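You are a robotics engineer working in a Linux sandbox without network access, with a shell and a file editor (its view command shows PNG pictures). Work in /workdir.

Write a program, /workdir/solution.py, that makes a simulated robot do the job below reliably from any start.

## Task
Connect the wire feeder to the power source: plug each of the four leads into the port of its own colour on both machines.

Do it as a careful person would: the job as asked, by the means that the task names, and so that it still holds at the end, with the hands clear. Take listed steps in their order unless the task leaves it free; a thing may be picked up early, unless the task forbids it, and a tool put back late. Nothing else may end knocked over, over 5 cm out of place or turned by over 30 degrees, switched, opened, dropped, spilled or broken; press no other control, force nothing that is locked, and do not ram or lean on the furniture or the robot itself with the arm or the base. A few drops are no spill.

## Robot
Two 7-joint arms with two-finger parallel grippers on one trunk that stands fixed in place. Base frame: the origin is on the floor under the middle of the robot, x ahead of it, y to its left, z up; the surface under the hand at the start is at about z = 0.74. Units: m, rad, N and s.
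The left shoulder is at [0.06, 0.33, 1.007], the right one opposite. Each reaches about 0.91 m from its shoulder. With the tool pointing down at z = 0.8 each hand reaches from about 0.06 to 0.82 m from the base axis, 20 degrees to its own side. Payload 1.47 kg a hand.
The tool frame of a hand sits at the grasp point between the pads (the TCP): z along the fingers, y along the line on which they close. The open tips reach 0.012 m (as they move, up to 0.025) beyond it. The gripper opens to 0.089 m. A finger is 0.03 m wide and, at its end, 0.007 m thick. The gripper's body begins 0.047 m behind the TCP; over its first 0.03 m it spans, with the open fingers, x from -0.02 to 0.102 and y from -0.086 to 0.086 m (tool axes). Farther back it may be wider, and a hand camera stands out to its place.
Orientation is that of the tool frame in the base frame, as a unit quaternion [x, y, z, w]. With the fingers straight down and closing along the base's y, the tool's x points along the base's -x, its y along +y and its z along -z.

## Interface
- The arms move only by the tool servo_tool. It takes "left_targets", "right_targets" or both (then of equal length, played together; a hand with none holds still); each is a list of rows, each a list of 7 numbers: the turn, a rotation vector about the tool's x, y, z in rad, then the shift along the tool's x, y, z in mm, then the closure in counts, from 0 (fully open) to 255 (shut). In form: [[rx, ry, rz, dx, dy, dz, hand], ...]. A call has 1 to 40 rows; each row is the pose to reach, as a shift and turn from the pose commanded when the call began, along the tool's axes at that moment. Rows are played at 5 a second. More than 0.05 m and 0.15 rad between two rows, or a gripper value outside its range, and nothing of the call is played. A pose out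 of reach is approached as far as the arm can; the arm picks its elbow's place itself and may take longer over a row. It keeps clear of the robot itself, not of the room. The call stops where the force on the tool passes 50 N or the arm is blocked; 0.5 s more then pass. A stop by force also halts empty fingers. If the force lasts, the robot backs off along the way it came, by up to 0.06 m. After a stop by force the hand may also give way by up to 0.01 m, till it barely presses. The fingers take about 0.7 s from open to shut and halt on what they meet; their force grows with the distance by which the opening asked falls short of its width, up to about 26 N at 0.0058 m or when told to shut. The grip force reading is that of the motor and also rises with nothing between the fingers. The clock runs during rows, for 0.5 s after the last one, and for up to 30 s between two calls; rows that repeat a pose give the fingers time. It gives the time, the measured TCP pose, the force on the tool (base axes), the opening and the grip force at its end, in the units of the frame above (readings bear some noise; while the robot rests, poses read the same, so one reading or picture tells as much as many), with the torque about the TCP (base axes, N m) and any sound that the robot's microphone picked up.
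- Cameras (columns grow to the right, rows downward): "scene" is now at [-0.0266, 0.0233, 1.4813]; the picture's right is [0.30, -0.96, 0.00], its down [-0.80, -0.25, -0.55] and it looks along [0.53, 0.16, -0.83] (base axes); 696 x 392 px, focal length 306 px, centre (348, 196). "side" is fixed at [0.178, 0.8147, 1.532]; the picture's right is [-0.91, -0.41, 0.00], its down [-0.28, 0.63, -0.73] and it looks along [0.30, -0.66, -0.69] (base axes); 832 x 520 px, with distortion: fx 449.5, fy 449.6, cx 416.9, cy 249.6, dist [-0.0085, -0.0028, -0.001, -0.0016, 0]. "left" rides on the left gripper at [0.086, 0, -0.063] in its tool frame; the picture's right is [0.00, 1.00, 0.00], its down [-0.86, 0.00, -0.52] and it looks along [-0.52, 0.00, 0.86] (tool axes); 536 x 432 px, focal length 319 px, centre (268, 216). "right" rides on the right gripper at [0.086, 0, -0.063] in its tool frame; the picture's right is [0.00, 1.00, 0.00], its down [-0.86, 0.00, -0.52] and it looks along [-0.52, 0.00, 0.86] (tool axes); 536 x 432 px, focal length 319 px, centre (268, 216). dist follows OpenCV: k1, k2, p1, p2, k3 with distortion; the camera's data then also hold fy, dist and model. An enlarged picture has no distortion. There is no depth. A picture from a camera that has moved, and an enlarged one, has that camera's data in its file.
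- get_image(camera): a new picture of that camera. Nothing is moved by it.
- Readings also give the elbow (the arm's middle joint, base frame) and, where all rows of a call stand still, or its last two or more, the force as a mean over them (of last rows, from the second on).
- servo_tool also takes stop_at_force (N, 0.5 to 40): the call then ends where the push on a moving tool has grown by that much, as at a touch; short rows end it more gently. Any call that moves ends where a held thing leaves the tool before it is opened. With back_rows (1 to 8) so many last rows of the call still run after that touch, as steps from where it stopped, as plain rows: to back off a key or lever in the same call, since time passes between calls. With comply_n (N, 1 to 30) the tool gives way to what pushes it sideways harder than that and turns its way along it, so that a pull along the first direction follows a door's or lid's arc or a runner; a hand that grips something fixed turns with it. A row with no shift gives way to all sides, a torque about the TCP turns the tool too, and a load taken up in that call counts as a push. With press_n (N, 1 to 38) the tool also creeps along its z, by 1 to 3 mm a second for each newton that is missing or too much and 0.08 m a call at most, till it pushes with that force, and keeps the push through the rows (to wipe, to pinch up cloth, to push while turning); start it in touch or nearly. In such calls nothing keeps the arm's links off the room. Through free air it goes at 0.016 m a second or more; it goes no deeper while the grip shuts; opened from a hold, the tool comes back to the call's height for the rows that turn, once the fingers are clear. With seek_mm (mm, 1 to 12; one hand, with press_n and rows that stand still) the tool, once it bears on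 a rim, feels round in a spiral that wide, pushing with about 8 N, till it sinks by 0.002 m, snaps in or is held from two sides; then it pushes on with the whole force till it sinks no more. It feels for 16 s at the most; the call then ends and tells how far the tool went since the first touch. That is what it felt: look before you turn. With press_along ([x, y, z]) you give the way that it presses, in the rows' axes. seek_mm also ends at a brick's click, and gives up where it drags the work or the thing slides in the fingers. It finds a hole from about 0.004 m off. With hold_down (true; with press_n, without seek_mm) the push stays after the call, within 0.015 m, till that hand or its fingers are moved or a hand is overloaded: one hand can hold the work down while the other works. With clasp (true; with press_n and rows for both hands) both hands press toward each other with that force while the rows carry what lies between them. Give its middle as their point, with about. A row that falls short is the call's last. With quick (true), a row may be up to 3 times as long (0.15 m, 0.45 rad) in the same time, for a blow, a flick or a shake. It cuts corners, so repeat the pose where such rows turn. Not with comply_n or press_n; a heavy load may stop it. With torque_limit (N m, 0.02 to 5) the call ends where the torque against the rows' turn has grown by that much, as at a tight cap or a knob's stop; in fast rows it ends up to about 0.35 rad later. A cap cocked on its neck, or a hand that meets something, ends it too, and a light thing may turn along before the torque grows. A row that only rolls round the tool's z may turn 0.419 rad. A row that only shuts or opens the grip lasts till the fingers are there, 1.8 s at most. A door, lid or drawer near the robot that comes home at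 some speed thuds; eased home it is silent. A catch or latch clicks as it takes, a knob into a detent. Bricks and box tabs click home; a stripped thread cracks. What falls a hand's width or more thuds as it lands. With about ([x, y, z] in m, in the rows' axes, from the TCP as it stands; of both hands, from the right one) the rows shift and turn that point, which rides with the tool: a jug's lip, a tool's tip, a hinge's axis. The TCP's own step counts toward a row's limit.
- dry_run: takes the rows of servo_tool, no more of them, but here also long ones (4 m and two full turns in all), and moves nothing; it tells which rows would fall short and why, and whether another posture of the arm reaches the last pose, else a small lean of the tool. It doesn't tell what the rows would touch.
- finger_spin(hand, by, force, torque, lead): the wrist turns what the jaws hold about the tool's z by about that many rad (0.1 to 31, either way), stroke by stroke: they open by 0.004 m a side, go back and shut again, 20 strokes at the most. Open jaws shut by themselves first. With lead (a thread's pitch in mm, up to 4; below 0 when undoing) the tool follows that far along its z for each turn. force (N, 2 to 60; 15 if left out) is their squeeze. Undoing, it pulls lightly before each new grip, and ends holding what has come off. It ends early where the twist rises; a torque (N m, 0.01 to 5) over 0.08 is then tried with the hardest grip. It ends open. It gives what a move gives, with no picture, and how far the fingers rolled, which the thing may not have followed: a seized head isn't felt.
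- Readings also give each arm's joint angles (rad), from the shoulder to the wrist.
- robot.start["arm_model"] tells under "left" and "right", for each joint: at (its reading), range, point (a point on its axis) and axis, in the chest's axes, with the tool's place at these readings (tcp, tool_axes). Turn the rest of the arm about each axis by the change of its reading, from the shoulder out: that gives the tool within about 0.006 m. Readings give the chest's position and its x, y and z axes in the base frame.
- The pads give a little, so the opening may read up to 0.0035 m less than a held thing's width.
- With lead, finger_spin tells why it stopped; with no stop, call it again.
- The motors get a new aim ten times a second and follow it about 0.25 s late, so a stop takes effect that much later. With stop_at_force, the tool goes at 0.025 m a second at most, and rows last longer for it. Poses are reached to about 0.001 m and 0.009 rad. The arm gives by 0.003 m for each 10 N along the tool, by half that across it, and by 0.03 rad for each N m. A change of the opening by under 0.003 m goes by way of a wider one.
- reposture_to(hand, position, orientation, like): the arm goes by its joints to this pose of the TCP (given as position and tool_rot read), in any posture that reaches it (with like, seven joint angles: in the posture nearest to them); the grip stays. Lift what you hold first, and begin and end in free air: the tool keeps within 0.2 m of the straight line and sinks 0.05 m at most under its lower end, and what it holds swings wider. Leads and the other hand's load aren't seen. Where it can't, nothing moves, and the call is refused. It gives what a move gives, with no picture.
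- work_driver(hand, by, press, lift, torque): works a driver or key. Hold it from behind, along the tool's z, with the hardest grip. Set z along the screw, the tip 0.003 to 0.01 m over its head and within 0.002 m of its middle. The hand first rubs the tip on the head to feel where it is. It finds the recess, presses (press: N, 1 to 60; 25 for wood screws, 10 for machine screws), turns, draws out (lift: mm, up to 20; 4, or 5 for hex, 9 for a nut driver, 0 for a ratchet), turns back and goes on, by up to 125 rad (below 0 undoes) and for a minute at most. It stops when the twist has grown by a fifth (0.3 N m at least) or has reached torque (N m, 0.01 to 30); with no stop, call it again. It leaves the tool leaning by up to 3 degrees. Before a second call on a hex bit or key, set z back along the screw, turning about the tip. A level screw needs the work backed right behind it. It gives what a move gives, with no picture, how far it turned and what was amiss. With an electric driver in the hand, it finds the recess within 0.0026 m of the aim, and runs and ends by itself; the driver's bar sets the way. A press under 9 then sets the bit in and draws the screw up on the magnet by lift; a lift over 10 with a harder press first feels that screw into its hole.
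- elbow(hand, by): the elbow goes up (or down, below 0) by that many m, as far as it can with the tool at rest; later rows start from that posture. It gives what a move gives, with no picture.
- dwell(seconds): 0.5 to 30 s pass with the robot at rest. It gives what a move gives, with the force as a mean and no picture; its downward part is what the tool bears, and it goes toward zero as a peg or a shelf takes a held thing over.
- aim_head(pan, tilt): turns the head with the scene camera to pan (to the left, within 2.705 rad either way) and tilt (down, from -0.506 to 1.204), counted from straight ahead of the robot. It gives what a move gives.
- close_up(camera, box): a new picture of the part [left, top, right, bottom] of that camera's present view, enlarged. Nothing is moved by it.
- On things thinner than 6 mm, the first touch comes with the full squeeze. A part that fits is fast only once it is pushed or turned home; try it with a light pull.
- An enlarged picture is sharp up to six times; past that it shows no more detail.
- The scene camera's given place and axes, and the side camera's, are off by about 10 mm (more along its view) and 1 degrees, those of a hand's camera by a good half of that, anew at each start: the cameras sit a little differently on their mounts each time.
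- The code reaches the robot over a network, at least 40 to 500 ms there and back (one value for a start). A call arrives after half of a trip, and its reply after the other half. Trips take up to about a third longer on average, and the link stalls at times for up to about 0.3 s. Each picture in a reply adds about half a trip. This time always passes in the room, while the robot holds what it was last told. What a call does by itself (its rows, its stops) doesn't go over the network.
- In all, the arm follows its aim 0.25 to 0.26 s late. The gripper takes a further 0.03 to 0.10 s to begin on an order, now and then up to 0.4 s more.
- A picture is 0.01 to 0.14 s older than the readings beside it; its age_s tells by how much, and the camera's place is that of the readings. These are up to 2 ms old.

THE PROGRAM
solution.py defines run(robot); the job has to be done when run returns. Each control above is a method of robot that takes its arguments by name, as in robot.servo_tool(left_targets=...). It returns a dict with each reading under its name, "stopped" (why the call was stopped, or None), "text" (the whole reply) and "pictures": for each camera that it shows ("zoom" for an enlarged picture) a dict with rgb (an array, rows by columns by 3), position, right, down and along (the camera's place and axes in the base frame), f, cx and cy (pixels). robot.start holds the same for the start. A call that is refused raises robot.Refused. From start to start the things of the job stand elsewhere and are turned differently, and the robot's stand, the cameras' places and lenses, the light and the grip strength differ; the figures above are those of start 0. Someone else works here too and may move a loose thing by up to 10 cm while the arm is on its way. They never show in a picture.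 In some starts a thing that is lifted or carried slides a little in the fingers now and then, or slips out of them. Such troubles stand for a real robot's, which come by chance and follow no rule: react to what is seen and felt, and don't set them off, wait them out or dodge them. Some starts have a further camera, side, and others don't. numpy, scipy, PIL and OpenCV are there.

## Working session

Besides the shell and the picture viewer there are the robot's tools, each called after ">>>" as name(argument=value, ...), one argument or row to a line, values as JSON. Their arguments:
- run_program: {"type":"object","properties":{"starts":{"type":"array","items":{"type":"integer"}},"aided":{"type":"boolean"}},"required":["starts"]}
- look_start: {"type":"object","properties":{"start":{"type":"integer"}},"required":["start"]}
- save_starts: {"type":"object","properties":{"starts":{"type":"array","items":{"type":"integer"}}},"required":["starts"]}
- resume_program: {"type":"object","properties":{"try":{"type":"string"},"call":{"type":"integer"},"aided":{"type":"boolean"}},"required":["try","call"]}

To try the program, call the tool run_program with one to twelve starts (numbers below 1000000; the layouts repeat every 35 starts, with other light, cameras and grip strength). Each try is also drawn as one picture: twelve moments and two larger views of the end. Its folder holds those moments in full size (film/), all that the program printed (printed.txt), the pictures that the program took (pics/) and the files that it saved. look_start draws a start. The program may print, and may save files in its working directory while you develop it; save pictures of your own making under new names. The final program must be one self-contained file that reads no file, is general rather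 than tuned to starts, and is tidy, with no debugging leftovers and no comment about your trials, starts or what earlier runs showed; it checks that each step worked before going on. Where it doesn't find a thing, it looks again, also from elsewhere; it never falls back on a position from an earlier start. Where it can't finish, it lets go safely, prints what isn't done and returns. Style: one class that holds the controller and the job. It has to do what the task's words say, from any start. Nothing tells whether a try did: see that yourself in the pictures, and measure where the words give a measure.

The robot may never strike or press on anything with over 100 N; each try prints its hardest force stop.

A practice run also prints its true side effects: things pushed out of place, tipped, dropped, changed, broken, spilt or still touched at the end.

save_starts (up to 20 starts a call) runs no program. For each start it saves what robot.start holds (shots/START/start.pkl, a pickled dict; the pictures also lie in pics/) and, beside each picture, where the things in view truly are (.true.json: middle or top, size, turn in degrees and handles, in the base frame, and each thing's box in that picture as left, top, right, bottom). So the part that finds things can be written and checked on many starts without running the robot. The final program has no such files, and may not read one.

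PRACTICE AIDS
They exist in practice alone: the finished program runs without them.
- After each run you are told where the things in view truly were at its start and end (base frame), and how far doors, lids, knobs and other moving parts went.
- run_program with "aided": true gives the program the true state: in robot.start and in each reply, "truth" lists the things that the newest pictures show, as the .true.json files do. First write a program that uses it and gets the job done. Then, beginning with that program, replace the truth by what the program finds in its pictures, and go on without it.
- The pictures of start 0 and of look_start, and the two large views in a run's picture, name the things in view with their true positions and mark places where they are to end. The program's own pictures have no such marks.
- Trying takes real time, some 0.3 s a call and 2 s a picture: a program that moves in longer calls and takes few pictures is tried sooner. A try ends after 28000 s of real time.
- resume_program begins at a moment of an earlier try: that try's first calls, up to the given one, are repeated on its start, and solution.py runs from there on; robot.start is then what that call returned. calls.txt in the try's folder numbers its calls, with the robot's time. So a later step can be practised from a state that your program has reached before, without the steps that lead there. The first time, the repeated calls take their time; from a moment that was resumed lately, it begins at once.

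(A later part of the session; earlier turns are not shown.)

```bash
cd /workdir && sed -n 1,480p solution.py
```

```text
"""Plug four leads into the ports of their own colour on two machines."""
import functools
import itertools
import re
from collections import Counter
from types import SimpleNamespace as Record

import cv2
import numpy as np
from scipy import ndimage, optimize
from scipy.sparse import csgraph
from scipy.spatial import distance_matrix
from scipy.spatial.transform import Rotation

HANDS = {"left": 1, "right": -1}
UP = np.array([0.0, 0.0, 1.0])
NOMINAL_TABLE = 0.74
WOOD = np.array([170.0, 138.0, 102.0], np.float32)

# A plug is a ferrule, a barrel and a pin; its place is the middle of its barrel.
COLOURS = ("red", "yellow", "blue", "black")
BARREL_RADIUS = {"red": 0.0075, "yellow": 0.007, "blue": 0.0075, "black": 0.009}
PIN_RADIUS = {"red": 0.0035, "yellow": 0.003, "blue": 0.0035, "black": 0.0045}
CABLE_RADIUS = {"red": 0.004, "yellow": 0.003, "blue": 0.004, "black": 0.0045}
BARREL_HALF = 0.015
PIN_LENGTH = 0.014
PIN_TIP = BARREL_HALF + PIN_LENGTH
FERRULE_END = BARREL_HALF + 0.01
CABLE_LENGTH = 0.55

# A machine is a box with a row of four port discs on its front panel.
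PORT_HEIGHT = 0.05
PORT_PITCH = 0.064
PORT_RADIUS = 0.017
MACHINE_HALF_WIDTH = 0.14
MACHINE_DEPTH = 0.26
MACHINE_HEIGHT = 0.23

# The hand, in tool axes. The heel is the corner of the fingertips that is lowest in a leaning grasp.
CAMERA_PLACE = np.array([0.086, 0.0, -0.063])
CAMERA_TILT = 0.544
HEEL = np.array([-0.015, 0.0, 0.0247])
OPENINGS = (0.0, 0.0056, 0.0118, 0.0188, 0.0257, 0.0371, 0.0536, 0.0718, 0.0887)
CLOSURES = (255, 240, 220, 200, 180, 150, 100, 50, 0)
WIDE = OPENINGS[-1]

# How a plug is taken: leans of the fingers toward the pin, the barrel's length that stays free in
# front of them, and the play between each open pad and the barrel.
LEANS = (0.96, 0.85, 1.06)
FREE_NOSE = 0.0047
PLAY = 0.004

# How it is put in: the leans at which the hand fits before a panel, the gap at which the plug is checked
# once more, the depth from which its pin is surely in the hole, and the widest gap of a seated plug.
PORT_LEANS = (0.83, 1.2)
STAGE_GAP = 0.035
ENTERED = 0.004
SEATED = 0.003

# In N: the pushes that are tried on a plug in turn, a light push or pull, and the pull of a lead that is caught.
PUSHES = (8, 14, 18, 22, 26)
LIGHT = 3
SNAG = 10

# Viewpoints for calibration: yaw, lean and roll of the hand, distance, and the panel's angle over the middle.
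STATIONS = ((0.15, 0.7, 0.0, 0.38, 0.4), (0.6, 1.0, 0.15, 0.32, 0.35), (0.35, 1.25, -0.2, 0.26, 0.05),
            (0.0, 0.88, 0.0, 0.23, 0.4), (-0.55, 1.05, -0.2, 0.31, 0.2))

# Viewpoints over the table: the cameras' distance from the panels, half of that between them, how far both
# are to the left, and their height.
SURVEYS = ((0.13, 0.28, 0.0, 0.45), (0.19, 0.21, 0.08, 0.42), (0.04, 0.3, -0.1, 0.47), (0.22, 0.42, 0.0, 0.5))

# The most rounds of looking and acting that the job may take.
ROUNDS = 45


def unit(vector):
    return vector / np.linalg.norm(vector)


def heading(yaw, rise=0.0):
    """The unit vector with this compass angle and this angle over the horizontal."""
    return np.array([np.cos(yaw) * np.cos(rise), np.sin(yaw) * np.cos(rise), np.sin(rise)])


def wrap(angle):
    return (angle + np.pi) % (2 * np.pi) - np.pi


def hand_axes(yaw, lean, roll=0.0):
    """Tool axes with the camera toward yaw, the fingers leaning that way, rolled about that way."""
    return Rotation.from_euler("ZXY", [yaw, roll, -lean]).as_matrix() @ np.diag([1.0, -1.0, -1.0])


def upward(axes):
    """The way nearest to straight up in which open fingers slide off what is between them."""
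    return unit(UP - axes[2, 1] * axes[:, 1])


class LeadPlugger:
    """The controller of both arms, and the job that it does."""

    def __init__(self, robot):
        self.robot = robot
        self.readings = robot.start
        self.aim = {hand: self.pose(hand) for hand in HANDS}
        self.opening = {hand: WIDE for hand in HANDS}
        self.mount = {camera: np.zeros(6) for camera in ("scene", *HANDS)}
        self.gains = {camera: np.ones(3, np.float32) for camera in self.mount}
        self.table = NOMINAL_TABLE
        self.table_outline = np.zeros((0, 2))
        # What is known of both hand cameras' mounts and of the table's height, and how unsure that is.
        self.fixtures = np.append(np.zeros(12), self.table), np.append(np.repeat([0.02, 0.04] * 2, 3), 0.2)
        self.machines = []
        self.sounds = []
        self.ports_in_doubt = False
        self.misses = []
        self.failed_grasps = []
        self.measured = False

    # ---------------------------------------------------------------- controller

    def pose(self, hand):
        """The measured place and axes of a tool."""
        return (np.array(self.readings[hand + "_position"], float),
                Rotation.from_quat(self.readings[hand + "_tool_rot"]).as_matrix())

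    def take(self, reply):
        """Keep the readings of a reply, and the snaps and pops of plugs going in and out."""
        self.readings = reply
        heard = re.findall("snap|pop", " ".join(re.findall("^heard.*", reply["text"], re.MULTILINE)))
        self.sounds += heard
        self.ports_in_doubt |= "pop" in heard

    @staticmethod
    def apart(first, second):
        """The distance and the angle between two poses."""
        return np.linalg.norm(first[0] - second[0]), Rotation.from_matrix(first[1].T @ second[1]).magnitude()

    def subdivide(self, path, step, turn):
        """Poses at most a step and a turn apart along a path, without its first one."""
        poses = []
        for begin, end in zip(path, path[1:]):
            distance, angle = self.apart(begin, end)
            count = max(1, int(np.ceil(max(distance / step, angle / turn))))
            swing = Rotation.from_matrix(begin[1].T @ end[1]).as_rotvec()
            for part in np.arange(1, count + 1) / count:
                poses.append((begin[0] + part * (end[0] - begin[0]),
                              begin[1] @ Rotation.from_rotvec(part * swing).as_matrix()))
        return poses

    def rows(self, hand, poses):
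        place, axes = self.aim[hand]
        closure = int(round(np.interp(self.opening[hand], OPENINGS, CLOSURES)))
        return {hand + "_targets": [[*Rotation.from_matrix(axes.T @ turn).as_rotvec().tolist(),
                                     *(1000 * axes.T @ (goal - place)).tolist(), closure]
                                    for goal, turn in poses]}

    def move(self, hand, *path, step=0.04, turn=0.13, rest=1, **options):
        """Take a tool through the poses of a path. Tells whether it came to the end."""
        poses = self.subdivide([self.aim[hand], *path], step, turn)
        poses += poses[-1:] * rest
        for first in range(0, len(poses), 40):
            part = poses[first:first + 40]
            self.take(self.robot.servo_tool(**self.rows(hand, part), **options))
            measured = self.pose(hand)
            if self.readings["stopped"] or "press_n" in options:
                if "row's line" in self.readings["text"]:
                    line = self.subdivide([self.aim[hand], *part], 0.0003, 0.01)
                    measured = min(line, key=lambda pose: np.dot(self.apart(pose, measured), (1.0, 0.05)))
                self.aim[hand] = measured
                return False
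            self.aim[hand] = part[-1]
        return True

    def reaches(self, hand, *path):
        """Whether the arm can follow a path from where it is."""
        poses = self.subdivide([self.aim[hand], *path], 0.2, 0.5)
        try:
            text = self.robot.dry_run(**self.rows(hand, poses))["text"]
        except self.robot.Refused:
            return False
        return "every row is in reach" in text

    def set_opening(self, hand, width):
        """Open or shut the fingers on the spot. Gives the opening that they came to."""
        self.opening[hand] = width
        self.move(hand, self.aim[hand], rest=2)
        return self.readings[hand + "_grip_width"]

    def reposture(self, hand, pose):
        """Go to a pose in free air by the joints, with the elbow upright and the wrist in mid-range."""
        try:
            self.take(self.robot.reposture_to(
                hand=hand, position=pose[0].tolist(), like=[0.0, -0.4, 0.0, 1.9, 0.0, 1.4, 0.0],
                orientation=Rotation.from_matrix(pose[1]).as_quat().tolist()))
        except self.robot.Refused:
            return False
        arrived = self.apart(pose, self.pose(hand))[0] < 0.005
        self.aim[hand] = pose if arrived else self.pose(hand)
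        return arrived

    def settle(self, hand, pose):
        """Take out what is left of the error with which the arm has come to a pose."""
        for _ in range(2):
            error = pose[0] - self.pose(hand)[0]
            if not 0.0006 < np.linalg.norm(error) < 0.006:
                break
            self.move(hand, (self.aim[hand][0] + error, pose[1]), step=0.001, stop_at_force=6)

    def shifted(self, hand, shift):
        return self.aim[hand][0] + shift, self.aim[hand][1]

    def raised(self, hand):
        """The pose straight above a hand's present one in which it is higher than the machines."""
        return self.shifted(hand, max(self.table + MACHINE_HEIGHT + 0.08 - self.aim[hand][0][2], 0.0) * UP)

    @staticmethod
    def park_pose(hand):
        return np.array([0.33, 0.46 * HANDS[hand], 1.14]), hand_axes(0.0, 0.26)

    def withdraw(self, hand, pose):
        """Raise an empty hand over the machines, open it, and bring it to a pose in an easy posture."""
        if max(self.apart(pose, self.aim[hand])) < 0.01:
            return
        if self.apart(self.raised(hand), self.aim[hand])[0] > 0.02:
            self.move(hand, self.raised(hand), rest=0)
        self.opening[hand] = WIDE
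        if not self.reposture(hand, pose):
            self.move(hand, pose)
            self.reposture(hand, pose)
        self.move(hand, pose, rest=2)

    # ------------------------------------------------------------------- cameras

    def view(self, camera, picture):
        view = Record(camera=camera, rgb=np.asarray(picture["rgb"], np.float32), f=picture["f"],
                      centre=np.array([picture["cx"], picture["cy"]]) - 0.5,
                      place=np.array(picture["position"], float),
                      axes=np.column_stack([picture["right"], picture["down"], picture["along"]]))
        if camera in HANDS:
            view.tool, view.opening = self.pose(camera), self.readings[camera + "_grip_width"]
        self.balance(view)
        return view

    def balance(self, view):
        """Take the camera's colour cast out of a view, judging it by the table's top."""
        pixels = np.dstack(np.meshgrid(*(np.arange(0, size, 6) for size in view.rgb.shape[1::-1])))
        x, y, _ = np.moveaxis(self.cast(view, pixels, self.table), -1, 0)
        rgb = view.rgb[::6, ::6]
        wood = (np.abs(x - 0.47) < 0.2) & (np.abs(y) < 0.45) & self.is_wood(rgb, 2.0) & (rgb[..., 0] > 70)
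        if wood.mean() > 0.1:
            gains = WOOD / np.median(rgb[wood], axis=0)
            self.gains[view.camera] = (gains / gains.mean()).astype(np.float32)
        view.rgb = view.rgb * self.gains[view.camera]

    def look(self, camera, box=None):
        """A new view from a camera, of the whole picture or of a box in it."""
        if box is None:
            reply = self.robot.get_image(camera=camera)
        else:
            reply = self.robot.close_up(camera=camera, box=[int(edge) for edge in box])
        return self.view(camera, reply["pictures"][camera if box is None else "zoom"])

    def zoom(self, view, points, margin):
        """A new, enlarged view of some points of a view, with a margin in m around them."""
        pixels = self.project(view, np.array(points))
        border = margin * view.f / np.linalg.norm(points[0] - view.place)
        size = np.array(view.rgb.shape[1::-1])
        half = size * min(np.max((np.ptp(pixels, axis=0) / 2 + border) / size), 0.5)
        middle = np.clip((pixels.min(0) + pixels.max(0)) / 2, half, size - half)
        return self.look(view.camera, [*(middle - half), *(middle + half)])

    def eye(self, view):
        """The place and axes of a view's camera, corrected for how it sits on its mount."""
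        mount = self.mount[view.camera]
        return view.place + view.axes @ mount[:3], view.axes @ Rotation.from_rotvec(mount[3:]).as_matrix()

    def project(self, view, points):
        place, axes = self.eye(view)
        local = (points - place) @ axes
        return view.centre + view.f * local[..., :2] / np.maximum(local[..., 2:], 1e-3)

    def cast(self, view, pixels, height):
        """Where the rays of pixels meet a level plane."""
        place, axes = self.eye(view)
        rays = (pixels - view.centre) / view.f @ axes[:, :2].T + axes[:, 2]
        return place + rays * (height - place[2]) / np.minimum(rays[..., 2:], -1e-3)

    def sample(self, view, points, image=None):
        """The picture's values at a grid of points in the room; NaN outside the picture."""
        pixels = np.clip(self.project(view, points), -1e4, 1e4).astype(np.float32)
        return cv2.remap(view.rgb if image is None else image, pixels[..., 0], pixels[..., 1],
                         cv2.INTER_LINEAR, borderValue=(np.nan,) * 4)

    @staticmethod
    def chroma(rgb):
        """The logarithms of red over green and of green over blue."""
        red, green, blue = np.moveaxis(np.log(rgb + 8.0), -1, 0)
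        return red - green, green - blue

    def is_wood(self, rgb, leeway):
        (warm, sunny), (wood_warm, wood_sunny) = self.chroma(rgb), self.chroma(WOOD)
        return (np.abs(warm - wood_warm) < 0.11 * leeway) & (np.abs(sunny - wood_sunny) < 0.17 * leeway)

    def tint(self, rgb, colour):
        """From 0 to 1, how clearly pixels are red, yellow or blue, whatever their brightness."""
        warm, sunny = self.chroma(rgb)
        if colour == "red":
            excess = warm - 0.3 * np.maximum(sunny, 0) - 0.48
        elif colour == "yellow":
            excess = np.minimum(sunny - np.maximum(warm, 0.15) - 0.42, 0.65 - warm)
        else:
            excess = np.minimum(-sunny - 0.2, 0.05 - warm)
        return np.clip(0.5 + excess / 0.4, 0, 1)

    # ------------------------------------------------------------------ machines

    @staticmethod
    def panel_axes(machine):
        """The way into a machine's ports, and the way to the left along its panel."""
        return heading(machine.yaw), heading(machine.yaw + np.pi / 2)

    def port(self, machine, colour):
        return machine.middle + self.panel_axes(machine)[1] * PORT_PITCH * (machine.order.index(colour) - 1.5)

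    def rings(self, machine, middle, radii, count):
        """Points on circles in a panel, by direction and radius."""
        angles = np.linspace(0, 2 * np.pi, count, endpoint=False)
        spokes = np.outer(np.cos(angles), self.panel_axes(machine)[1]) + np.outer(np.sin(angles), UP)
        return middle + spokes[:, None, :] * np.asarray(radii)[None, :, None]

    def discs(self, view, colour):
        """Places at port height of the blobs that have a port's colour, size and shape."""
        mask = (self.tint(cv2.GaussianBlur(view.rgb, (0, 0), 0.7), colour) > 0.6).astype(np.uint8)
        places = []
        for outline in cv2.findContours(mask, cv2.RETR_EXTERNAL, cv2.CHAIN_APPROX_NONE)[0]:
            middle, sides, _ = cv2.minAreaRect(outline)
            place = self.cast(view, np.array(middle), self.table + PORT_HEIGHT)
            diameter = 2 * PORT_RADIUS * view.f / ((place - view.place) @ view.axes[:, 2])
            if 0.6 < (max(sides) + 1) / diameter < 1.5 and (min(sides) + 1) / diameter > 0.25:
                places.append(place)
        return places

    def panels(self, view):
        """The machines whose whole row of ports a view shows, roughly placed."""
        bright, found = COLOURS[:3], []
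        for places in itertools.product(*(self.discs(view, colour) for colour in bright)):
            places = np.array(places)
            first, last = places[np.argmin(places[:, 1])], places[np.argmax(places[:, 1])]
            if not 1.7 < np.linalg.norm(last - first) / PORT_PITCH < 3.3:
                continue
            left = unit(last - first)
            slots = np.rint((places - first) @ left / PORT_PITCH).astype(int)
            origins = places - np.outer(slots, left) * PORT_PITCH
            if len(set(slots)) < 3 or np.abs(origins - origins.mean(0)).max() > 0.008:
                continue
            rivals = []
            for spare in set(range(slots.max() - 3, 4)) - set(slots):
                row = dict(zip([*slots, spare], COLOURS))
                machine = Record(middle=origins.mean(0) + left * PORT_PITCH * (min(row) + 1.5),
                                 yaw=np.arctan2(-left[0], left[1]), order=[row[slot] for slot in sorted(row)],
                                 plugged=set(), seated=set(), setbacks=Counter(), deliveries=Counter())
                black = self.spot_port(view, machine, "black", 0.012)
                if black is not None:
                    light = np.nan_to_num(self.sample(view, self.rings(machine, black, (0.01, 0.023), 24))).max(-1)
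                    rivals.append((np.percentile(light[:, 1], 30) / (np.percentile(light[:, 0], 80) + 1), machine))
            contrast, machine = max(rivals, key=lambda rival: rival[0], default=(0.0, None))
            if contrast > 1.15:
                found.append(machine)
        return found

    def port_likeness(self, rgb, colour):
        """From 0 to 1, how much a patch of a panel looks like the disc of a port."""
        if colour != "black":
            return self.tint(rgb, colour)
        light = rgb.max(-1)
        return np.clip(1.6 - 1.8 * light / (np.nanpercentile(light, 75) + 1), 0, 1)

    def spot_port(self, view, machine, colour, reach):
        """The point of a panel, within reach of where a port should be, that most looks like its middle."""
        cell, left = 0.001, self.panel_axes(machine)[1]
        border = int(1.3 * PORT_RADIUS / cell)
        steps = cell * np.arange(-border - int(reach / cell), border + int(reach / cell) + 1)
        grid = self.port(machine, colour) + steps[None, :, None] * left + steps[:, None, None] * UP
        patch = self.sample(view, grid)
        if np.isnan(patch).mean() > 0.4:
            return None
        radius = cell * np.hypot(*np.mgrid[-border:border + 1, -border:border + 1])
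        disc, rim = radius < PORT_RADIUS, (radius >= PORT_RADIUS) & (radius < border * cell)
        match = cv2.matchTemplate(np.nan_to_num(self.port_likeness(patch, colour)).astype(np.float32),
                                  (disc / disc.sum() - rim / rim.sum()).astype(np.float32), cv2.TM_CCORR)
        row, column = np.unravel_index(match.argmax(), match.shape)
        return grid[row + border, column + border] if match.max() > 0.25 else None

    def sight_port(self, view, machine, colour, reach):
        """The pixel of a port's middle, from a fit to the edge of its disc; None if it isn't in plain view."""
        middle = self.spot_port(view, machine, colour, reach)
        if middle is None:
            return None
        radii = PORT_RADIUS + np.linspace(-0.004, 0.004, 81)
        angles = np.linspace(0, 2 * np.pi, 72, endpoint=False)
        shape = np.column_stack([np.cos(angles), np.sin(angles), np.ones(72), np.cos(2 * angles), np.sin(2 * angles)])
        for _ in range(2):
            spokes = self.sample(view, self.rings(machine, middle, radii, 72))
            if np.isnan(spokes).any():
                return None
            inner, outer = spokes[:, :12].mean(1), spokes[:, -12:].mean(1)
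            contrast = np.median(inner - outer, axis=0)
            strength = (inner - outer) @ contrast
            inside = (spokes - outer[:, None]) @ contrast / np.maximum(strength, 1.0)[:, None]
            edge = radii[0] + np.clip(2 * inside - 0.5, 0, 1).mean(1) * np.ptp(radii)
            plain = strength > 0.5 * contrast @ contrast
            good = plain
            for limit in (0.0015, 0.0008, 0.0005):
                if good.sum() < 50:
                    return None
                fit = np.linalg.lstsq(shape[good], edge[good], rcond=None)[0]
                good = plain & (np.abs(shape @ fit - edge) < limit)
            middle = middle + fit[0] * self.panel_axes(machine)[1] + fit[1] * UP
        return self.project(view, middle)

    def port_sightings(self, view, afresh):
        """The ports that a view shows: found afresh, or looked up where the machines are thought to be."""
        sightings = []
        for shown in self.panels(view) if afresh else self.machines:
            machine = min(self.machines, key=lambda known: np.linalg.norm(known.middle - shown.middle))
            for colour in COLOURS:
                pixel = self.sight_port(view, shown, colour, 0.006)
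                if pixel is not None:
                    sightings.append((view, machine, colour, pixel))
        return sightings

    def calibrate(self, views):
        """Fit the cameras' mounts, the table's height and the machines' places to the ports in the views.

        Gives these values in a row, and how unsure each of them still is.
        """
        def misses(values):
            self.mount.update(zip(HANDS, values[:12].reshape(2, 6)))
            self.table = values[12]
            for machine, (x, y, yaw) in zip(self.machines, values[13:].reshape(2, 3)):
                machine.middle, machine.yaw = np.array([x, y, self.table + PORT_HEIGHT]), yaw
            pixels = [(self.project(view, self.port(machine, colour)) - pixel) / 0.15
                      for view, machine, colour, pixel in sightings]
            return np.concatenate([*pixels, (values[:13] - self.fixtures[0]) / self.fixtures[1],
                                   (values[13:] - guess[13:]) / 0.2])

        for afresh in (True, False):
            sightings = [sighting for view in views for sighting in self.port_sightings(view, afresh)]
            guess = np.concatenate([*(self.mount[hand] for hand in HANDS), [self.table],
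                                    *([*machine.middle[:2], machine.yaw] for machine in self.machines)])
            fit = optimize.least_squares(misses, guess, x_scale=0.01, loss="soft_l1", f_scale=2.0)
            misses(fit.x)
        spread = np.sqrt(np.diag(np.linalg.pinv(fit.jac.T @ fit.jac)))
        return fit.x, spread

    def note_machines(self, view):
        """Take the rough places of the machines from a view. Tells whether both are known now."""
        for shown in self.panels(view):
            known = [machine for machine in self.machines if np.linalg.norm(machine.middle - shown.middle) < 0.15]
            if not known and len(self.machines) < 2:
                self.machines.append(shown)
            elif known and known[0].order == shown.order:
                known[0].middle, known[0].yaw = shown.middle, shown.yaw
        self.machines.sort(key=lambda machine: -machine.middle[1])
        return len(self.machines) == 2

    def find_machines(self):
        """Find both machines with the head's camera: first ahead, then farther round."""
        height, width = self.look("scene").rgb.shape[:2]
        for pan, tilt in ((0.1, 0.85), (0.5, 0.85), (-0.35, 0.85), (0.1, 0.55), (0.1, 1.15)):
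            self.take(self.robot.aim_head(pan=pan, tilt=tilt))
            for margin in (0.27, 0.15):
                box = np.array([margin, margin, 1 - margin, 1 - margin]) * [width, height, width, height]
                if self.note_machines(self.look("scene", box)):
                    return True
        return False

    @staticmethod
```

```bash
cd /workdir && sed -n 480,960p solution.py
```

```text
    @staticmethod
    def viewpoint(target, axes, distance, above=0.0):
        """The pose with these axes whose camera sees a target at a distance, an angle above its middle."""
        ray = np.array([-np.sin(CAMERA_TILT - above), 0.0, np.cos(CAMERA_TILT - above)])
        return target - axes @ (CAMERA_PLACE + distance * ray), axes

    def tour(self, hand, machine):
        """Views of a machine's panel from several sides, as far as the hand gets there."""
        views = []
        for yaw, lean, roll, distance, above in STATIONS:
            axes = hand_axes(machine.yaw + HANDS[hand] * yaw, lean, HANDS[hand] * roll)
            pose = self.viewpoint(machine.middle, axes, distance, above)
            if self.path_clearance([self.aim[hand], pose], WIDE) > 0.04 and self.reaches(hand, pose):
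                if self.move(hand, pose, rest=3):
                    views.append(self.look(hand))
                    self.note_machines(views[-1])
        way_back = [view.tool for view in views[:-1]]
        while way_back and not self.move(hand, self.raised(hand), rest=0):
            self.move(hand, way_back.pop(), rest=0)
        self.withdraw(hand, self.park_pose(hand))
        return views

    def measure_machines(self):
        """Find the machines, and calibrate both hand cameras on their ports. Tells whether that worked."""
        views = [self.look(hand) for hand in HANDS]
        for hand in HANDS:
            self.withdraw(hand, self.park_pose(hand))
        if not self.find_machines():
            return False
        for view in views:
            self.note_machines(view)
        doubts = dict.fromkeys(HANDS, np.inf)
        for machines in (self.machines[:], self.machines[::-1], self.machines[:]):
            for hand, machine in zip(HANDS, machines):
                if doubts[hand] > 0.0004:
                    views += self.tour(hand, machine)
            values, spread = self.calibrate(views)
            places = np.hstack([spread[:12].reshape(2, 6)[:, :3], spread[13:].reshape(2, 3)[:, :2]])
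            doubts = dict(zip(HANDS, places.max(1)))
            if places.max() < 0.0004:
                break
        if places.max() < 0.0015:
            self.fixtures = values[:13], spread[:13]
        return places.max() < 0.0015

    # ----------------------------------------------------------------- clearance

    @staticmethod
    @functools.lru_cache
    def hand_points(opening):
        """Points on the outline of a hand and its wrist, in tool axes."""
        half = opening / 2
        boxes = [((-0.016, 0.016), half + 0.007, (0.0, 0.025)), ((-0.016, 0.016), half + 0.02, (-0.03, 0.015)),
                 ((-0.008, 0.008), 0.055 + 0.7 * half, (-0.07, -0.04)), ((-0.024, 0.024), 0.052, (-0.1, -0.047)),
                 ((-0.04, 0.04), 0.052, (-0.19, -0.1)), ((-0.058, 0.0), 0.018, (-0.123, -0.084)),
                 ((0.07, 0.112), 0.02, (-0.105, -0.075)), ((0.07, 0.102), 0.02, (-0.075, -0.062))]
        points = [point for x, y, z in boxes
                  for point in itertools.product(np.linspace(*x, 3), (-y, 0.0, y), np.linspace(*z, 4))]
        points += [(radius * np.cos(angle), radius * np.sin(angle), z) for angle in np.arange(16) * np.pi / 8
                   for radius, z in ((0.06, -0.2), (0.075, -0.23), (0.08, -0.26), (0.075, -0.3))]
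        return np.array(points)

    def machine_distance(self, points, machines=()):
        """How far points are from the machines and the plugs in their ports; below 0 inside of them."""
        distances = []
        for machine in machines or self.machines:
            local = (points - machine.middle) @ np.column_stack([*self.panel_axes(machine), UP])
            half = np.array([MACHINE_DEPTH / 2, MACHINE_HALF_WIDTH, MACHINE_HEIGHT])
            beyond = np.abs(local - [MACHINE_DEPTH / 2 - 0.003, 0.0, -PORT_HEIGHT]) - half
            distances.append(np.linalg.norm(np.maximum(beyond, 0), axis=-1) + np.minimum(beyond.max(-1), 0))
            for colour in machine.plugged:
                out, aside, over = np.moveaxis(local, -1, 0)
                aside = aside - PORT_PITCH * (machine.order.index(colour) - 1.5)
                distances.append(np.linalg.norm([np.maximum(-out - 0.035, 0), aside, over], axis=0) - 0.012)
        return np.min(distances, axis=0)

    def path_clearance(self, path, opening, *load):
        """How near a hand, with the points of its load, comes to the machines along a path."""
        outline = np.vstack([self.hand_points(opening), *load])
        poses = [path[0], *self.subdivide(path, 0.015, 0.08)]
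        return self.machine_distance(np.array([place + outline @ axes.T for place, axes in poses])).min()

    # --------------------------------------------------------------------- leads

    def without_fingers(self, view):
        """A hand camera's picture with NaN where its own fingers are."""
        place, axes = view.tool
        half = view.opening / 2
        tip = np.interp(view.opening, (0.03, 0.06, WIDE), (0.026, 0.023, 0.014))
        corners = np.array([(x, half + y, tip - z) for x in (-0.017, 0.017)
                            for y, z in ((-0.0015, 0.0), (0.009, 0.0), (0.016, 0.01), (0.035, 0.06), (-0.0015, 0.06))])
        image = view.rgb.copy()
        for side in (1, -1):
            pixels = self.project(view, place + (corners * (1, side, 1)) @ axes.T)
            cv2.fillConvexPoly(image, cv2.convexHull(np.rint(pixels).astype(np.int32)), (np.nan,) * 3)
        return image

    def screens(self):
        """The corners of the bodies that hide the table: the machines and the plugs in their ports."""
        for machine in self.machines:
            frame = np.array([*self.panel_axes(machine), UP])
            width = MACHINE_HALF_WIDTH + 0.003
            yield machine.middle + np.array(list(itertools.product(
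                (-0.006, MACHINE_DEPTH), (-width, width), (-PORT_HEIGHT, MACHINE_HEIGHT - PORT_HEIGHT)))) @ frame
            for colour in machine.plugged:
                yield self.port(machine, colour) + np.array(list(itertools.product(
                    (-2 * BARREL_HALF, 0.0), (-0.01, 0.01), (-0.01, 0.01)))) @ frame

    def chart(self, views, middle, extent, cell):
        """A map of the table from hand views: how much each cell looks like each lead, and where it is bare."""
        origin = middle[:2] - extent
        x, y = np.meshgrid(*(origin[k] + cell * np.arange(int(2 * extent[k] / cell)) for k in (0, 1)), indexing="ij")
        level = self.table + 0.0075
        grid = np.dstack([x, y, np.full_like(x, level)])
        layers = np.zeros((5, *x.shape), np.float32)
        nearest = np.full(x.shape, np.inf)
        for view in views:
            eye = self.eye(view)[0]
            rgb = self.sample(view, grid, self.without_fingers(view))
            for corners in self.screens():
                drop = np.maximum(eye[2] - corners[:, 2:], 0.02)
                shadow = eye[:2] + (corners[:, :2] - eye[:2]) * (eye[2] - level) / drop
                outline = cv2.convexHull(np.rint((shadow - origin) / cell).astype(np.int32)[:, ::-1].copy())
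                cv2.fillConvexPoly(rgb, outline, (np.nan,) * 3)
            rgb = cv2.GaussianBlur(rgb, (3, 3), 0.6)
            distance = np.where(np.isnan(rgb[..., 0]), np.inf, np.linalg.norm(grid - eye, axis=-1) / view.f)
            better = distance < nearest
            layers[:, better] = self.sort_colours(np.nan_to_num(rgb), cell)[:, better]
            nearest = np.minimum(nearest, distance)
        bare = cv2.medianBlur(layers[4].astype(np.uint8), 5)
        top = self.table_top(bare, origin, cell)
        leads = top * ndimage.grey_closing(layers[:4], (1, *[int(0.0035 / cell) | 1] * 2))
        glare = (bare == 0) & (leads.sum(0) - leads < 0.5)
        leads = np.where(glare, ndimage.grey_closing(leads, (1, *[int(0.009 / cell) | 1] * 2)), leads)
        return Record(origin=origin, cell=cell, like=dict(zip(COLOURS, leads)), lead=leads.max(0),
                      bare=(bare * top).astype(np.float32))

    def table_top(self, bare, origin, cell):
        """The cells of a chart that are on the table, whose outline grows with each wide stretch of wood seen."""
        patches = ndimage.label(ndimage.maximum_filter(bare, int(0.02 / cell)))[0]
        wide = bare * (np.bincount(patches.ravel()) * cell ** 2 > 0.1)[patches]
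        wood = cv2.findNonZero(cv2.morphologyEx(wide, cv2.MORPH_OPEN, np.ones((int(0.025 / cell),) * 2, np.uint8)))
        if wood is not None:
            corners = np.vstack([self.table_outline, origin + cell * cv2.convexHull(wood).reshape(-1, 2)[:, ::-1]])
            self.table_outline = cv2.convexHull(corners.astype(np.float32)).reshape(-1, 2)
        top = np.zeros_like(bare)
        if len(self.table_outline):
            cv2.fillConvexPoly(top, np.rint((self.table_outline - origin) / cell).astype(np.int32)[:, ::-1].copy(), 1)
        return top

    def sort_colours(self, rgb, cell):
        """A layer for each lead's colour and one for bare wood, from a picture of the table from above."""
        wood = self.is_wood(rgb, 1.0) & (rgb[..., 0] > 30)
        if not wood.any():
            return np.zeros((5, *wood.shape))
        typical = np.median(rgb[wood], axis=0)
        weight = (wood & (rgb[..., 0] > 0.55 * typical[0])).astype(np.float32)[..., None]
        window = (int(0.06 / cell),) * 2
        local = (cv2.blur(rgb * weight, window) + 0.02 * typical) / (cv2.blur(weight, window)[..., None] + 0.02)
        yellowness = (rgb[..., 1] - rgb[..., 2]) / np.maximum(local[..., 1] - local[..., 2], 10)
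        highlight = (rgb[..., 2] > 0.87 * rgb[..., 0]) | (yellowness > 1.7)
        rgb = rgb * WOOD / local
        tints = [self.tint(rgb, colour) for colour in COLOURS[:3]]
        tints[1] = np.maximum(tints[1], np.clip(yellowness - 1.45, 0, 3 * tints[1]).clip(max=1))
        tinted = np.max(tints, axis=0)
        warmth = np.maximum(rgb[..., 0] - 0.6 * rgb[..., 2], 0.3 * rgb.max(-1)) / (WOOD[0] - 0.6 * WOOD[2])
        fringe = ndimage.maximum_filter(tints[2], int(0.004 / cell) | 1)
        black = np.clip(0.5 + (0.48 - warmth) / 0.3, 0, 1) * np.clip(1.5 - 3 * np.maximum(tinted, 0.6 * fringe), 0, 1)
        return np.array([*tints, black, self.is_wood(rgb, 1.3) & ~highlight & (np.maximum(tinted, black) < 0.5)])

    @staticmethod
    def read(chart, layer, points):
        cells = np.moveaxis((points[..., :2] - chart.origin) / chart.cell, -1, 0)
        return ndimage.map_coordinates(layer, cells, order=1)

    @staticmethod
    def spread(place, yaw, along, across):
        """A grid of points on the table, at distances along and across a heading from a place."""
        return (place[:2] + np.asarray(along)[:, None, None] * heading(yaw)[:2]
                + np.asarray(across)[None, :, None] * heading(yaw + np.pi / 2)[:2])

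    def fit_plug(self, chart, colour, place):
        """The plug that best explains the chart near a place, with a score of how well it does."""
        radius, layer = BARREL_RADIUS[colour], chart.like[colour]
        along, across = np.arange(-0.0215, 0.022, 0.001), np.arange(-radius - 0.0045, radius + 0.005, 0.001)
        u, v = np.abs(along)[:, None], np.abs(across)[None, :]
        barrel, flanks = (u < BARREL_HALF) & (v < radius), (u < BARREL_HALF) & (v > radius)
        shoulders = (u > BARREL_HALF) & (v > 0.6 * radius)
        weights = (1.0 * barrel - 0.7 * flanks - 0.7 * shoulders) / barrel.sum()

        def misfit(pose):
            return -np.sum(weights * self.read(chart, layer, self.spread(pose[:2] / 1000, pose[2] / 20, along, across)))

        guess = min((np.array([*(1000 * (place + shift * heading(yaw)[:2])), 20 * yaw])
                     for yaw in np.arange(12) * np.pi / 12 for shift in (-0.006, 0.0, 0.006)), key=misfit)
        fit = optimize.minimize(misfit, guess, method="Nelder-Mead", options={
            "initial_simplex": np.vstack([guess, guess + 2 * np.eye(3)]), "xatol": 0.05, "fatol": 1e-3})
        place, yaw = fit.x[:2] / 1000, fit.x[2] / 20

        def trace(layer, way, distances, width):
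            points = self.spread(place, way, distances, np.linspace(-width, width, 7))
            return self.read(chart, layer, points).max(1).mean()

        tails = [trace(layer, way, -np.linspace(0.029, 0.042, 8), 0.005) for way in (yaw, yaw + np.pi)]
        pins = [trace(chart.like["yellow"], way, np.linspace(0.019, 0.025, 5), 0.002) for way in (yaw, yaw + np.pi)]
        end = int(np.argmax(np.array(tails) + 0.7 * np.array(pins)))
        patch = self.read(chart, layer, self.spread(place, yaw, along, across))
        ends = max(patch[shoulders & (side * along[:, None] > 0.018) & (v < radius)].mean() for side in (1, -1))
        fullness = min(patch[barrel & (side * across > 0.45 * radius) & (half * along[:, None] > 0)].mean()
                       for side in (1, -1) for half in (1, -1))
        score = 0.5 * (fullness - fit.fun) + 0.3 * (min(tails[end], 0.8) - 0.8) - 0.5 * max(ends - 0.3, 0)
        return Record(colour=colour, chart=chart, place=np.append(place, self.table + radius),
                      yaw=wrap(yaw + np.pi * end), score=score)

    def find_plugs(self, chart, colour):
        """The loose plugs of a colour that a chart shows, the surest first."""
        layer = chart.like[colour]
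        blob = (cv2.GaussianBlur(layer, (0, 0), 0.65 * BARREL_RADIUS[colour] / chart.cell)
                - 0.6 * ndimage.uniform_filter(layer, int(0.05 / chart.cell)))
        peaks = np.argwhere((blob == ndimage.maximum_filter(blob, int(0.02 / chart.cell))) & (blob > 0.4))
        plugs = []
        for peak in sorted(peaks, key=lambda peak: -blob[tuple(peak)])[:14]:
            place = chart.origin + peak * chart.cell
            around = self.spread(place, 0.0, *[np.linspace(-0.03, 0.03, 9)] * 2)
            if self.read(chart, chart.bare, around).mean() > 0.2:
                plugs.append(self.fit_plug(chart, colour, place))
        return self.distinct([plug for plug in plugs if plug.score > 0.55])

    @staticmethod
    def distinct(plugs):
        """The surest sighting of each plug, the surest first."""
        kept = []
        for plug in sorted(plugs, key=lambda plug: -plug.score):
            if all(np.linalg.norm(plug.place - other.place) > 0.02 for other in kept):
                kept.append(plug)
        return kept

    def table_margin(self, place):
        """How far a place is inside the table's edge."""
        return cv2.pointPolygonTest(self.table_outline, (float(place[0]), float(place[1])), True)

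    def lead_points(self, chart, colour):
        """Points on a lead all over a chart, leaving out specks, deep shade and the table's edge."""
        lit = np.max([chart.bare, *(chart.like[each] for each in COLOURS[:3])], axis=0)
        unshaded = ndimage.uniform_filter(lit, int(0.025 / chart.cell)) > 0.45
        pieces = ndimage.label((cv2.GaussianBlur(chart.like[colour], (0, 0), 0.002 / chart.cell) > 0.36) & unshaded)[0]
        long = np.bincount(pieces.ravel()) * chart.cell ** 2 > 0.03 * CABLE_RADIUS[colour]
        cells = np.argwhere(long[pieces] & (pieces > 0))
        points = chart.origin + 0.004 * np.unique(np.rint(cells * chart.cell / 0.004), axis=0)
        return np.array([point for point in points if self.table_margin(point) > 0.008])

    def trace_cable(self, chart, colour, start):
        """The spots where a lead shows, from a start to its farthest end, each with its length and heading back."""
        points = self.lead_points(chart, colour)
        if len(points) < 4:
            return []
        gaps, offsets = distance_matrix(points, points), np.linalg.norm(points - start[:2], axis=1)
        links = np.maximum(csgraph.minimum_spanning_tree(gaps * (gaps < 0.14)).toarray(), gaps * (gaps < 0.01))
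        toll = 2 - self.read(chart, chart.like[colour], points)
        costs, before = csgraph.dijkstra(links * np.add.outer(toll, toll), False, offsets.argmin(), True)
        route = [np.argmax(np.nan_to_num(costs, posinf=0.0))]
        while before[route[0]] >= 0:
            route.insert(0, before[route[0]])
        along = np.cumsum([0.0, *gaps[route[:-1], route[1:]]])
        lengths = np.arange(0.0, along[-1] + 0.0101, 0.01)
        line = ndimage.gaussian_filter1d([np.interp(lengths, along, axis) for axis in points[route].T], 1.0)
        yaws = np.arctan2(*-np.gradient(line, axis=1)[::-1])
        shown = self.read(chart, chart.like[colour], line.T) > 0.4
        return [Record(length=length + offsets.min(), place=np.append(place, self.table), yaw=yaw)
                for length, place, yaw in zip(lengths[shown], line.T[shown], yaws[shown])]

    def follow_cable(self, plug, length=0.26):
        """The spots where a plug's own cable shows, up to a length from it."""
        return [spot for spot in self.trace_cable(plug.chart, plug.colour, plug.place)
                if FERRULE_END + 0.015 < spot.length < length]

    def guess_plug(self, chart, colour, other_end):
        """Where a hidden plug should be: just past where its cable, traced from the other end, is last seen."""
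        spots = self.trace_cable(chart, colour, other_end)
        if len(spots) < 3:
            return None
        yaw = wrap(spots[-2].yaw + np.pi)
        return Record(colour=colour, chart=chart, yaw=yaw, score=0.0, traced=len(spots),
                      place=spots[-1].place + FERRULE_END * heading(yaw) + BARREL_RADIUS[colour] * UP)

    @staticmethod
    def plug_edges(colour, with_pin):
        """Points on the edges of a plug seen from the side: along it, across it, toward the eye, and 1 on its rims."""
        pin, barrel = PIN_RADIUS[colour], BARREL_RADIUS[colour]
        flanks = [((0.005, barrel), (0.012, barrel)), ((-0.017, 0.645 * barrel), (-0.024, 0.52 * barrel))]
        rims = [(BARREL_HALF, 0.93 * barrel, 17), (-BARREL_HALF, 0.97 * barrel, 17), (-FERRULE_END, 0.5 * barrel, 9)]
        if with_pin:
            flanks.append(((BARREL_HALF + 0.004, pin), (PIN_TIP - 0.002, pin)))
            rims.append((PIN_TIP, 0.6 * pin, 7))
        points = [(along, side * radius, 0.0, 0) for flank in flanks
                  for along, radius in np.linspace(*flank, 8) for side in (1, -1)]
        points += [(along, radius * part, radius * np.sqrt(1 - part ** 2), 1) for along, radius, count in rims
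                   for part in np.linspace(-0.92, 0.92, count)]
        return np.array(points).T

    def fit_outline(self, view, colour, middle, way, ranges, with_pin=True):
        """Fit a plug that points up the picture to the edges in a close view.

        It is sought over ranges along it, across it and toward the eye (mm) and of its pitch (degrees).
        Gives its middle, the way that it points, and from 0 to 1 how clear its edges are.
        """
        across = unit(np.cross(self.eye(view)[0] - middle, way))
        frame = np.array([way, across, np.cross(way, across)])
        along, aside, near, rim = self.plug_edges(colour, with_pin)

        def edge_maps(blur):
            image = np.log(cv2.GaussianBlur(view.rgb, (0, 0), blur) + 25)
            slopes = blur * np.linalg.norm(np.gradient(image, axis=(1, 0)), axis=-1)
            return slopes / (slopes + 0.1)

        def misfit(poses, edges):
            pitch, slew = np.radians(poses[..., 3:4]), np.radians(poses[..., 4:5])
            local = np.stack([along * np.cos(pitch) - near * np.sin(pitch), aside + along * slew,
                              along * np.sin(pitch) + near * np.cos(pitch)], axis=-1)
            column, row = np.moveaxis(self.project(view, middle + (local + poses[..., None, :3] / 1000) @ frame), -1, 0)
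            return -ndimage.map_coordinates(edges, [np.broadcast_to(rim, row.shape), row, column], order=1).mean(-1)

        def refine(pose, edges):
            simplex = np.vstack([pose, pose + np.diag([0.3, 0.2, 1.0, 3.0, 0.4])])
            return optimize.minimize(misfit, pose, args=(edges,), method="Nelder-Mead",
                                     options={"initial_simplex": simplex, "xatol": 0.05, "fatol": 1e-4}).x

        coarse, fine = edge_maps(2.5), edge_maps(1.0)
        guesses = np.array(list(itertools.product(*ranges, (0.0,))))
        guesses = guesses[np.argsort(misfit(guesses, coarse))[:12:3]]
        pose = min((refine(refine(guess, coarse), fine) for guess in guesses), key=lambda pose: misfit(pose, fine))
        pitch = np.radians(pose[3])
        return middle + pose[:3] @ frame / 1000, np.cos(pitch) * way + np.sin(pitch) * frame[2], -misfit(pose, fine)
    # ------------------------------------------------------------------ planning

    @property
    def middle(self):
        return np.mean([machine.middle for machine in self.machines], axis=0)

    def waiting(self, colour):
        """The machines whose port of a colour is still empty."""
        return [machine for machine in self.machines if colour not in machine.plugged]

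    def anchors(self, colour):
        """Where the cable of a lead comes out of those of its plugs that are plugged in."""
        return [self.port(machine, colour) - 0.06 * heading(machine.yaw)
                for machine in self.machines if colour in machine.plugged]

    def survey_pose(self, hand, viewpoint=SURVEYS[0]):
        back, aside, left, height = viewpoint
        axes = hand_axes(0.0, 0.4)
        eye = np.array([self.middle[0] - back, self.middle[1] + left + aside * HANDS[hand], self.table + height])
        return eye - axes @ CAMERA_PLACE, axes

    def stand_by(self, viewpoint=SURVEYS[0]):
        """Bring both hands high over the table, the lower one first."""
        for hand in sorted(HANDS, key=lambda hand: self.aim[hand][0][2]):
            self.withdraw(hand, self.survey_pose(hand, viewpoint))

    def credible(self, plug):
        """False for a plug at a place where a close look has twice found none."""
        return sum(miss.colour == plug.colour and np.linalg.norm(miss.place - plug.place) < 0.02
                   for miss in self.misses) < 2

    def survey(self, thorough):
        """The loose plugs of each lead, looked for from one viewpoint after another till all are seen.

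        The place of a plug that stays hidden is guessed from its cable.
        """
        loose, charts = {colour: [] for colour in COLOURS if self.waiting(colour)}, []
        for viewpoint in SURVEYS[::-1] if thorough else SURVEYS:
            self.stand_by(viewpoint)
            views = [self.look(hand) for hand in HANDS]
            charts.append(self.chart(views, self.middle - (0.15, 0.0, 0.0), np.array([0.4, 0.72]), 0.00125))
            for colour, plugs in loose.items():
                shown = filter(self.credible, self.find_plugs(charts[-1], colour))
                plugs[:] = self.distinct([*plugs, *shown])[:len(self.waiting(colour))]
            if not thorough and all(len(plugs) == len(self.waiting(colour)) for colour, plugs in loose.items()):
                break
        for colour, plugs in loose.items():
            if len(plugs) < len(self.waiting(colour)):
                known = [*self.anchors(colour), *(plug.place for plug in plugs), self.middle][0]
                guesses = filter(None, (self.guess_plug(chart, colour, known) for chart in charts))
                plugs += sorted(guesses, key=lambda guess: guess.traced)[-1:]
        return loose

    def errands(self, loose):
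        """Each loose plug with the machine that it goes to, in the order in which to take them.

        A lead that is begun comes first, then those nearest to the panels, which the others would lie across.
        """
        def lead_rank(colour):
            waiting = self.waiting(colour)
            halves = [[plug.place, *(spot.place for spot in self.follow_cable(plug))] for plug in loose[colour]]
            setbacks = max(machine.setbacks[colour] for machine in waiting)
            return (np.mean([self.machine_distance(np.array(half)).min() for half in halves])
                    + 0.15 * len(waiting) + 0.05 * max(setbacks - 4, 0))

        def end_rank(errand):
            plug, machine = errand
            port = self.port(machine, plug.colour)
            crowded = self.plug_grasp(plug, LEANS[0]).clutter > 0
            shoves_off = any(self.table_margin(port + CABLE_LENGTH * unit(other.place - port)) < 0.04
                             for other in loose[plug.colour] if other is not plug)
            return (self.machine_distance(plug.place) + 0.1 * crowded + 0.3 * shoves_off
                    + 0.3 * max(0.7 - plug.score, 0) + 0.05 * max(machine.setbacks[plug.colour] - 1, 0))

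        errands = []
        for colour in sorted(filter(loose.get, loose), key=lead_rank):
            pairings = [list(zip(loose[colour], order)) for order in itertools.permutations(self.waiting(colour))]
            errands += sorted(min(pairings, key=lambda pairs: sum(
                np.sum((plug.place - self.port(machine, colour)) ** 2) for plug, machine in pairs)), key=end_rank)
        return errands

    def grasp(self, chart, spot, radius, yaw, lean, ahead=0.0):
        """A grasp of a round thing on the table, with the fingertips' lowest part some way ahead of a spot on it.

        Its clutter is the area, in square mm, of the leads that lie where the fingers would come down.
        A grasp that has failed at the same place counts as a cable in the way.
        """
        axes, foot = hand_axes(yaw, lean), spot + ahead * heading(yaw)
        place = foot - axes @ (HEEL * (np.clip(lean / 0.5, -1, 1), 0, 1))
        place[2] = self.table + 0.001 - min(HEEL * (side, 0, 1) @ axes[2] for side in (1, -1))
        along = ahead + np.arange(-0.017, 0.011 if lean > 0.6 else 0.02, 0.001)
        across = np.arange(radius + 0.003, radius + PLAY + 0.0095, 0.001)
        flanks = self.read(chart, chart.lead, self.spread(spot, yaw, along, np.concatenate([across, -across])))
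        failures = sum(np.linalg.norm(failed.foot - foot) < 0.008 for failed in self.failed_grasps)
        return Record(pose=(place, axes), spot=spot, foot=foot, radius=radius, yaw=yaw, lean=lean, ahead=ahead,
                      hover=(place + 0.045 * UP - 0.03 * np.sin(lean) * heading(yaw), axes),
                      opening=2 * (radius + PLAY), clutter=max(np.sum(flanks > 0.6) - 12, 0) + 60 * failures)

    def plug_grasp(self, plug, lean):
        """The leaning grasp that leaves a plug's nose free, and how the plug then sits in the hand."""
        grasp = self.grasp(plug.chart, plug.place, BARREL_RADIUS[plug.colour], plug.yaw, lean,
                           BARREL_HALF - FREE_NOSE + 2 * HEEL[0] * np.cos(lean))
        grasp.held = Record(colour=plug.colour, lean=lean,
                            tip=grasp.pose[1].T @ (plug.place + PIN_TIP * heading(plug.yaw) - grasp.pose[0]))
        return grasp

    def port_pose(self, machine, held, gap, lift=0.0):
        """The tool's pose that has the tip of the held plug's pin a gap in front of its port.

        The hand is rolled about the plug as far as it needs to be to keep clear of the other machine.
        """
        port, inward = self.port(machine, held.colour), heading(machine.yaw)
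        other = next(each for each in self.machines if each is not machine)
        outline = self.hand_points(0.026) - held.tip
        for roll in np.copysign(np.arange(0.0, 0.8, 0.15), other.middle[1] - machine.middle[1]):
            axes = hand_axes(machine.yaw, held.lean, roll)
            if self.machine_distance(port + PIN_LENGTH * inward + outline @ axes.T, [other]).min() > 0.014:
                break
        return port - gap * inward + lift * upward(axes) - axes @ held.tip, axes

    def approach_path(self, hand, hover):
        """From high up to a pose, turning on the way and coming down on it from above."""
        place, axes = hover
        for height in (0.12, 0.2, 0.31):
            over = np.append(place[:2], max(place[2], self.table + height)), axes
            if self.path_clearance([self.aim[hand], over], WIDE) > 0.02:
                break
        return [over, hover]

    def carry_path(self, start, machine, held):
        """From the table to before a port, clear of the machines and over the plugs in them; else None."""
        lifted = (start[0] + 0.06 * UP, start[1])
        stage = self.port_pose(machine, held, STAGE_GAP, 0.025)
        halfway = self.subdivide([lifted, stage], 0.501 * self.apart(lifted, stage)[0], np.pi)[0]
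        for detour in (0.0, 0.04, 0.08, 0.13, 0.18):
            path = [lifted, (halfway[0] + 0.01 * UP - detour * heading(machine.yaw), halfway[1]), stage]
            if self.path_clearance(path, 0.018, held.tip) > 0.012:
                return path
        return None

    def hands_for(self, places):
        """The hands in the order in which to try them, each after the other one has made room for it."""
        side = np.mean([place[1] for place in places]) - self.middle[1] / 2
        for hand, other in sorted(itertools.permutations(HANDS), key=lambda pair: -HANDS[pair[0]] * side):
            if min(HANDS[hand] * (place[1] - self.aim[other][0][1]) for place in places) < 0.27:
                self.withdraw(other, self.park_pose(other))
            yield hand
```

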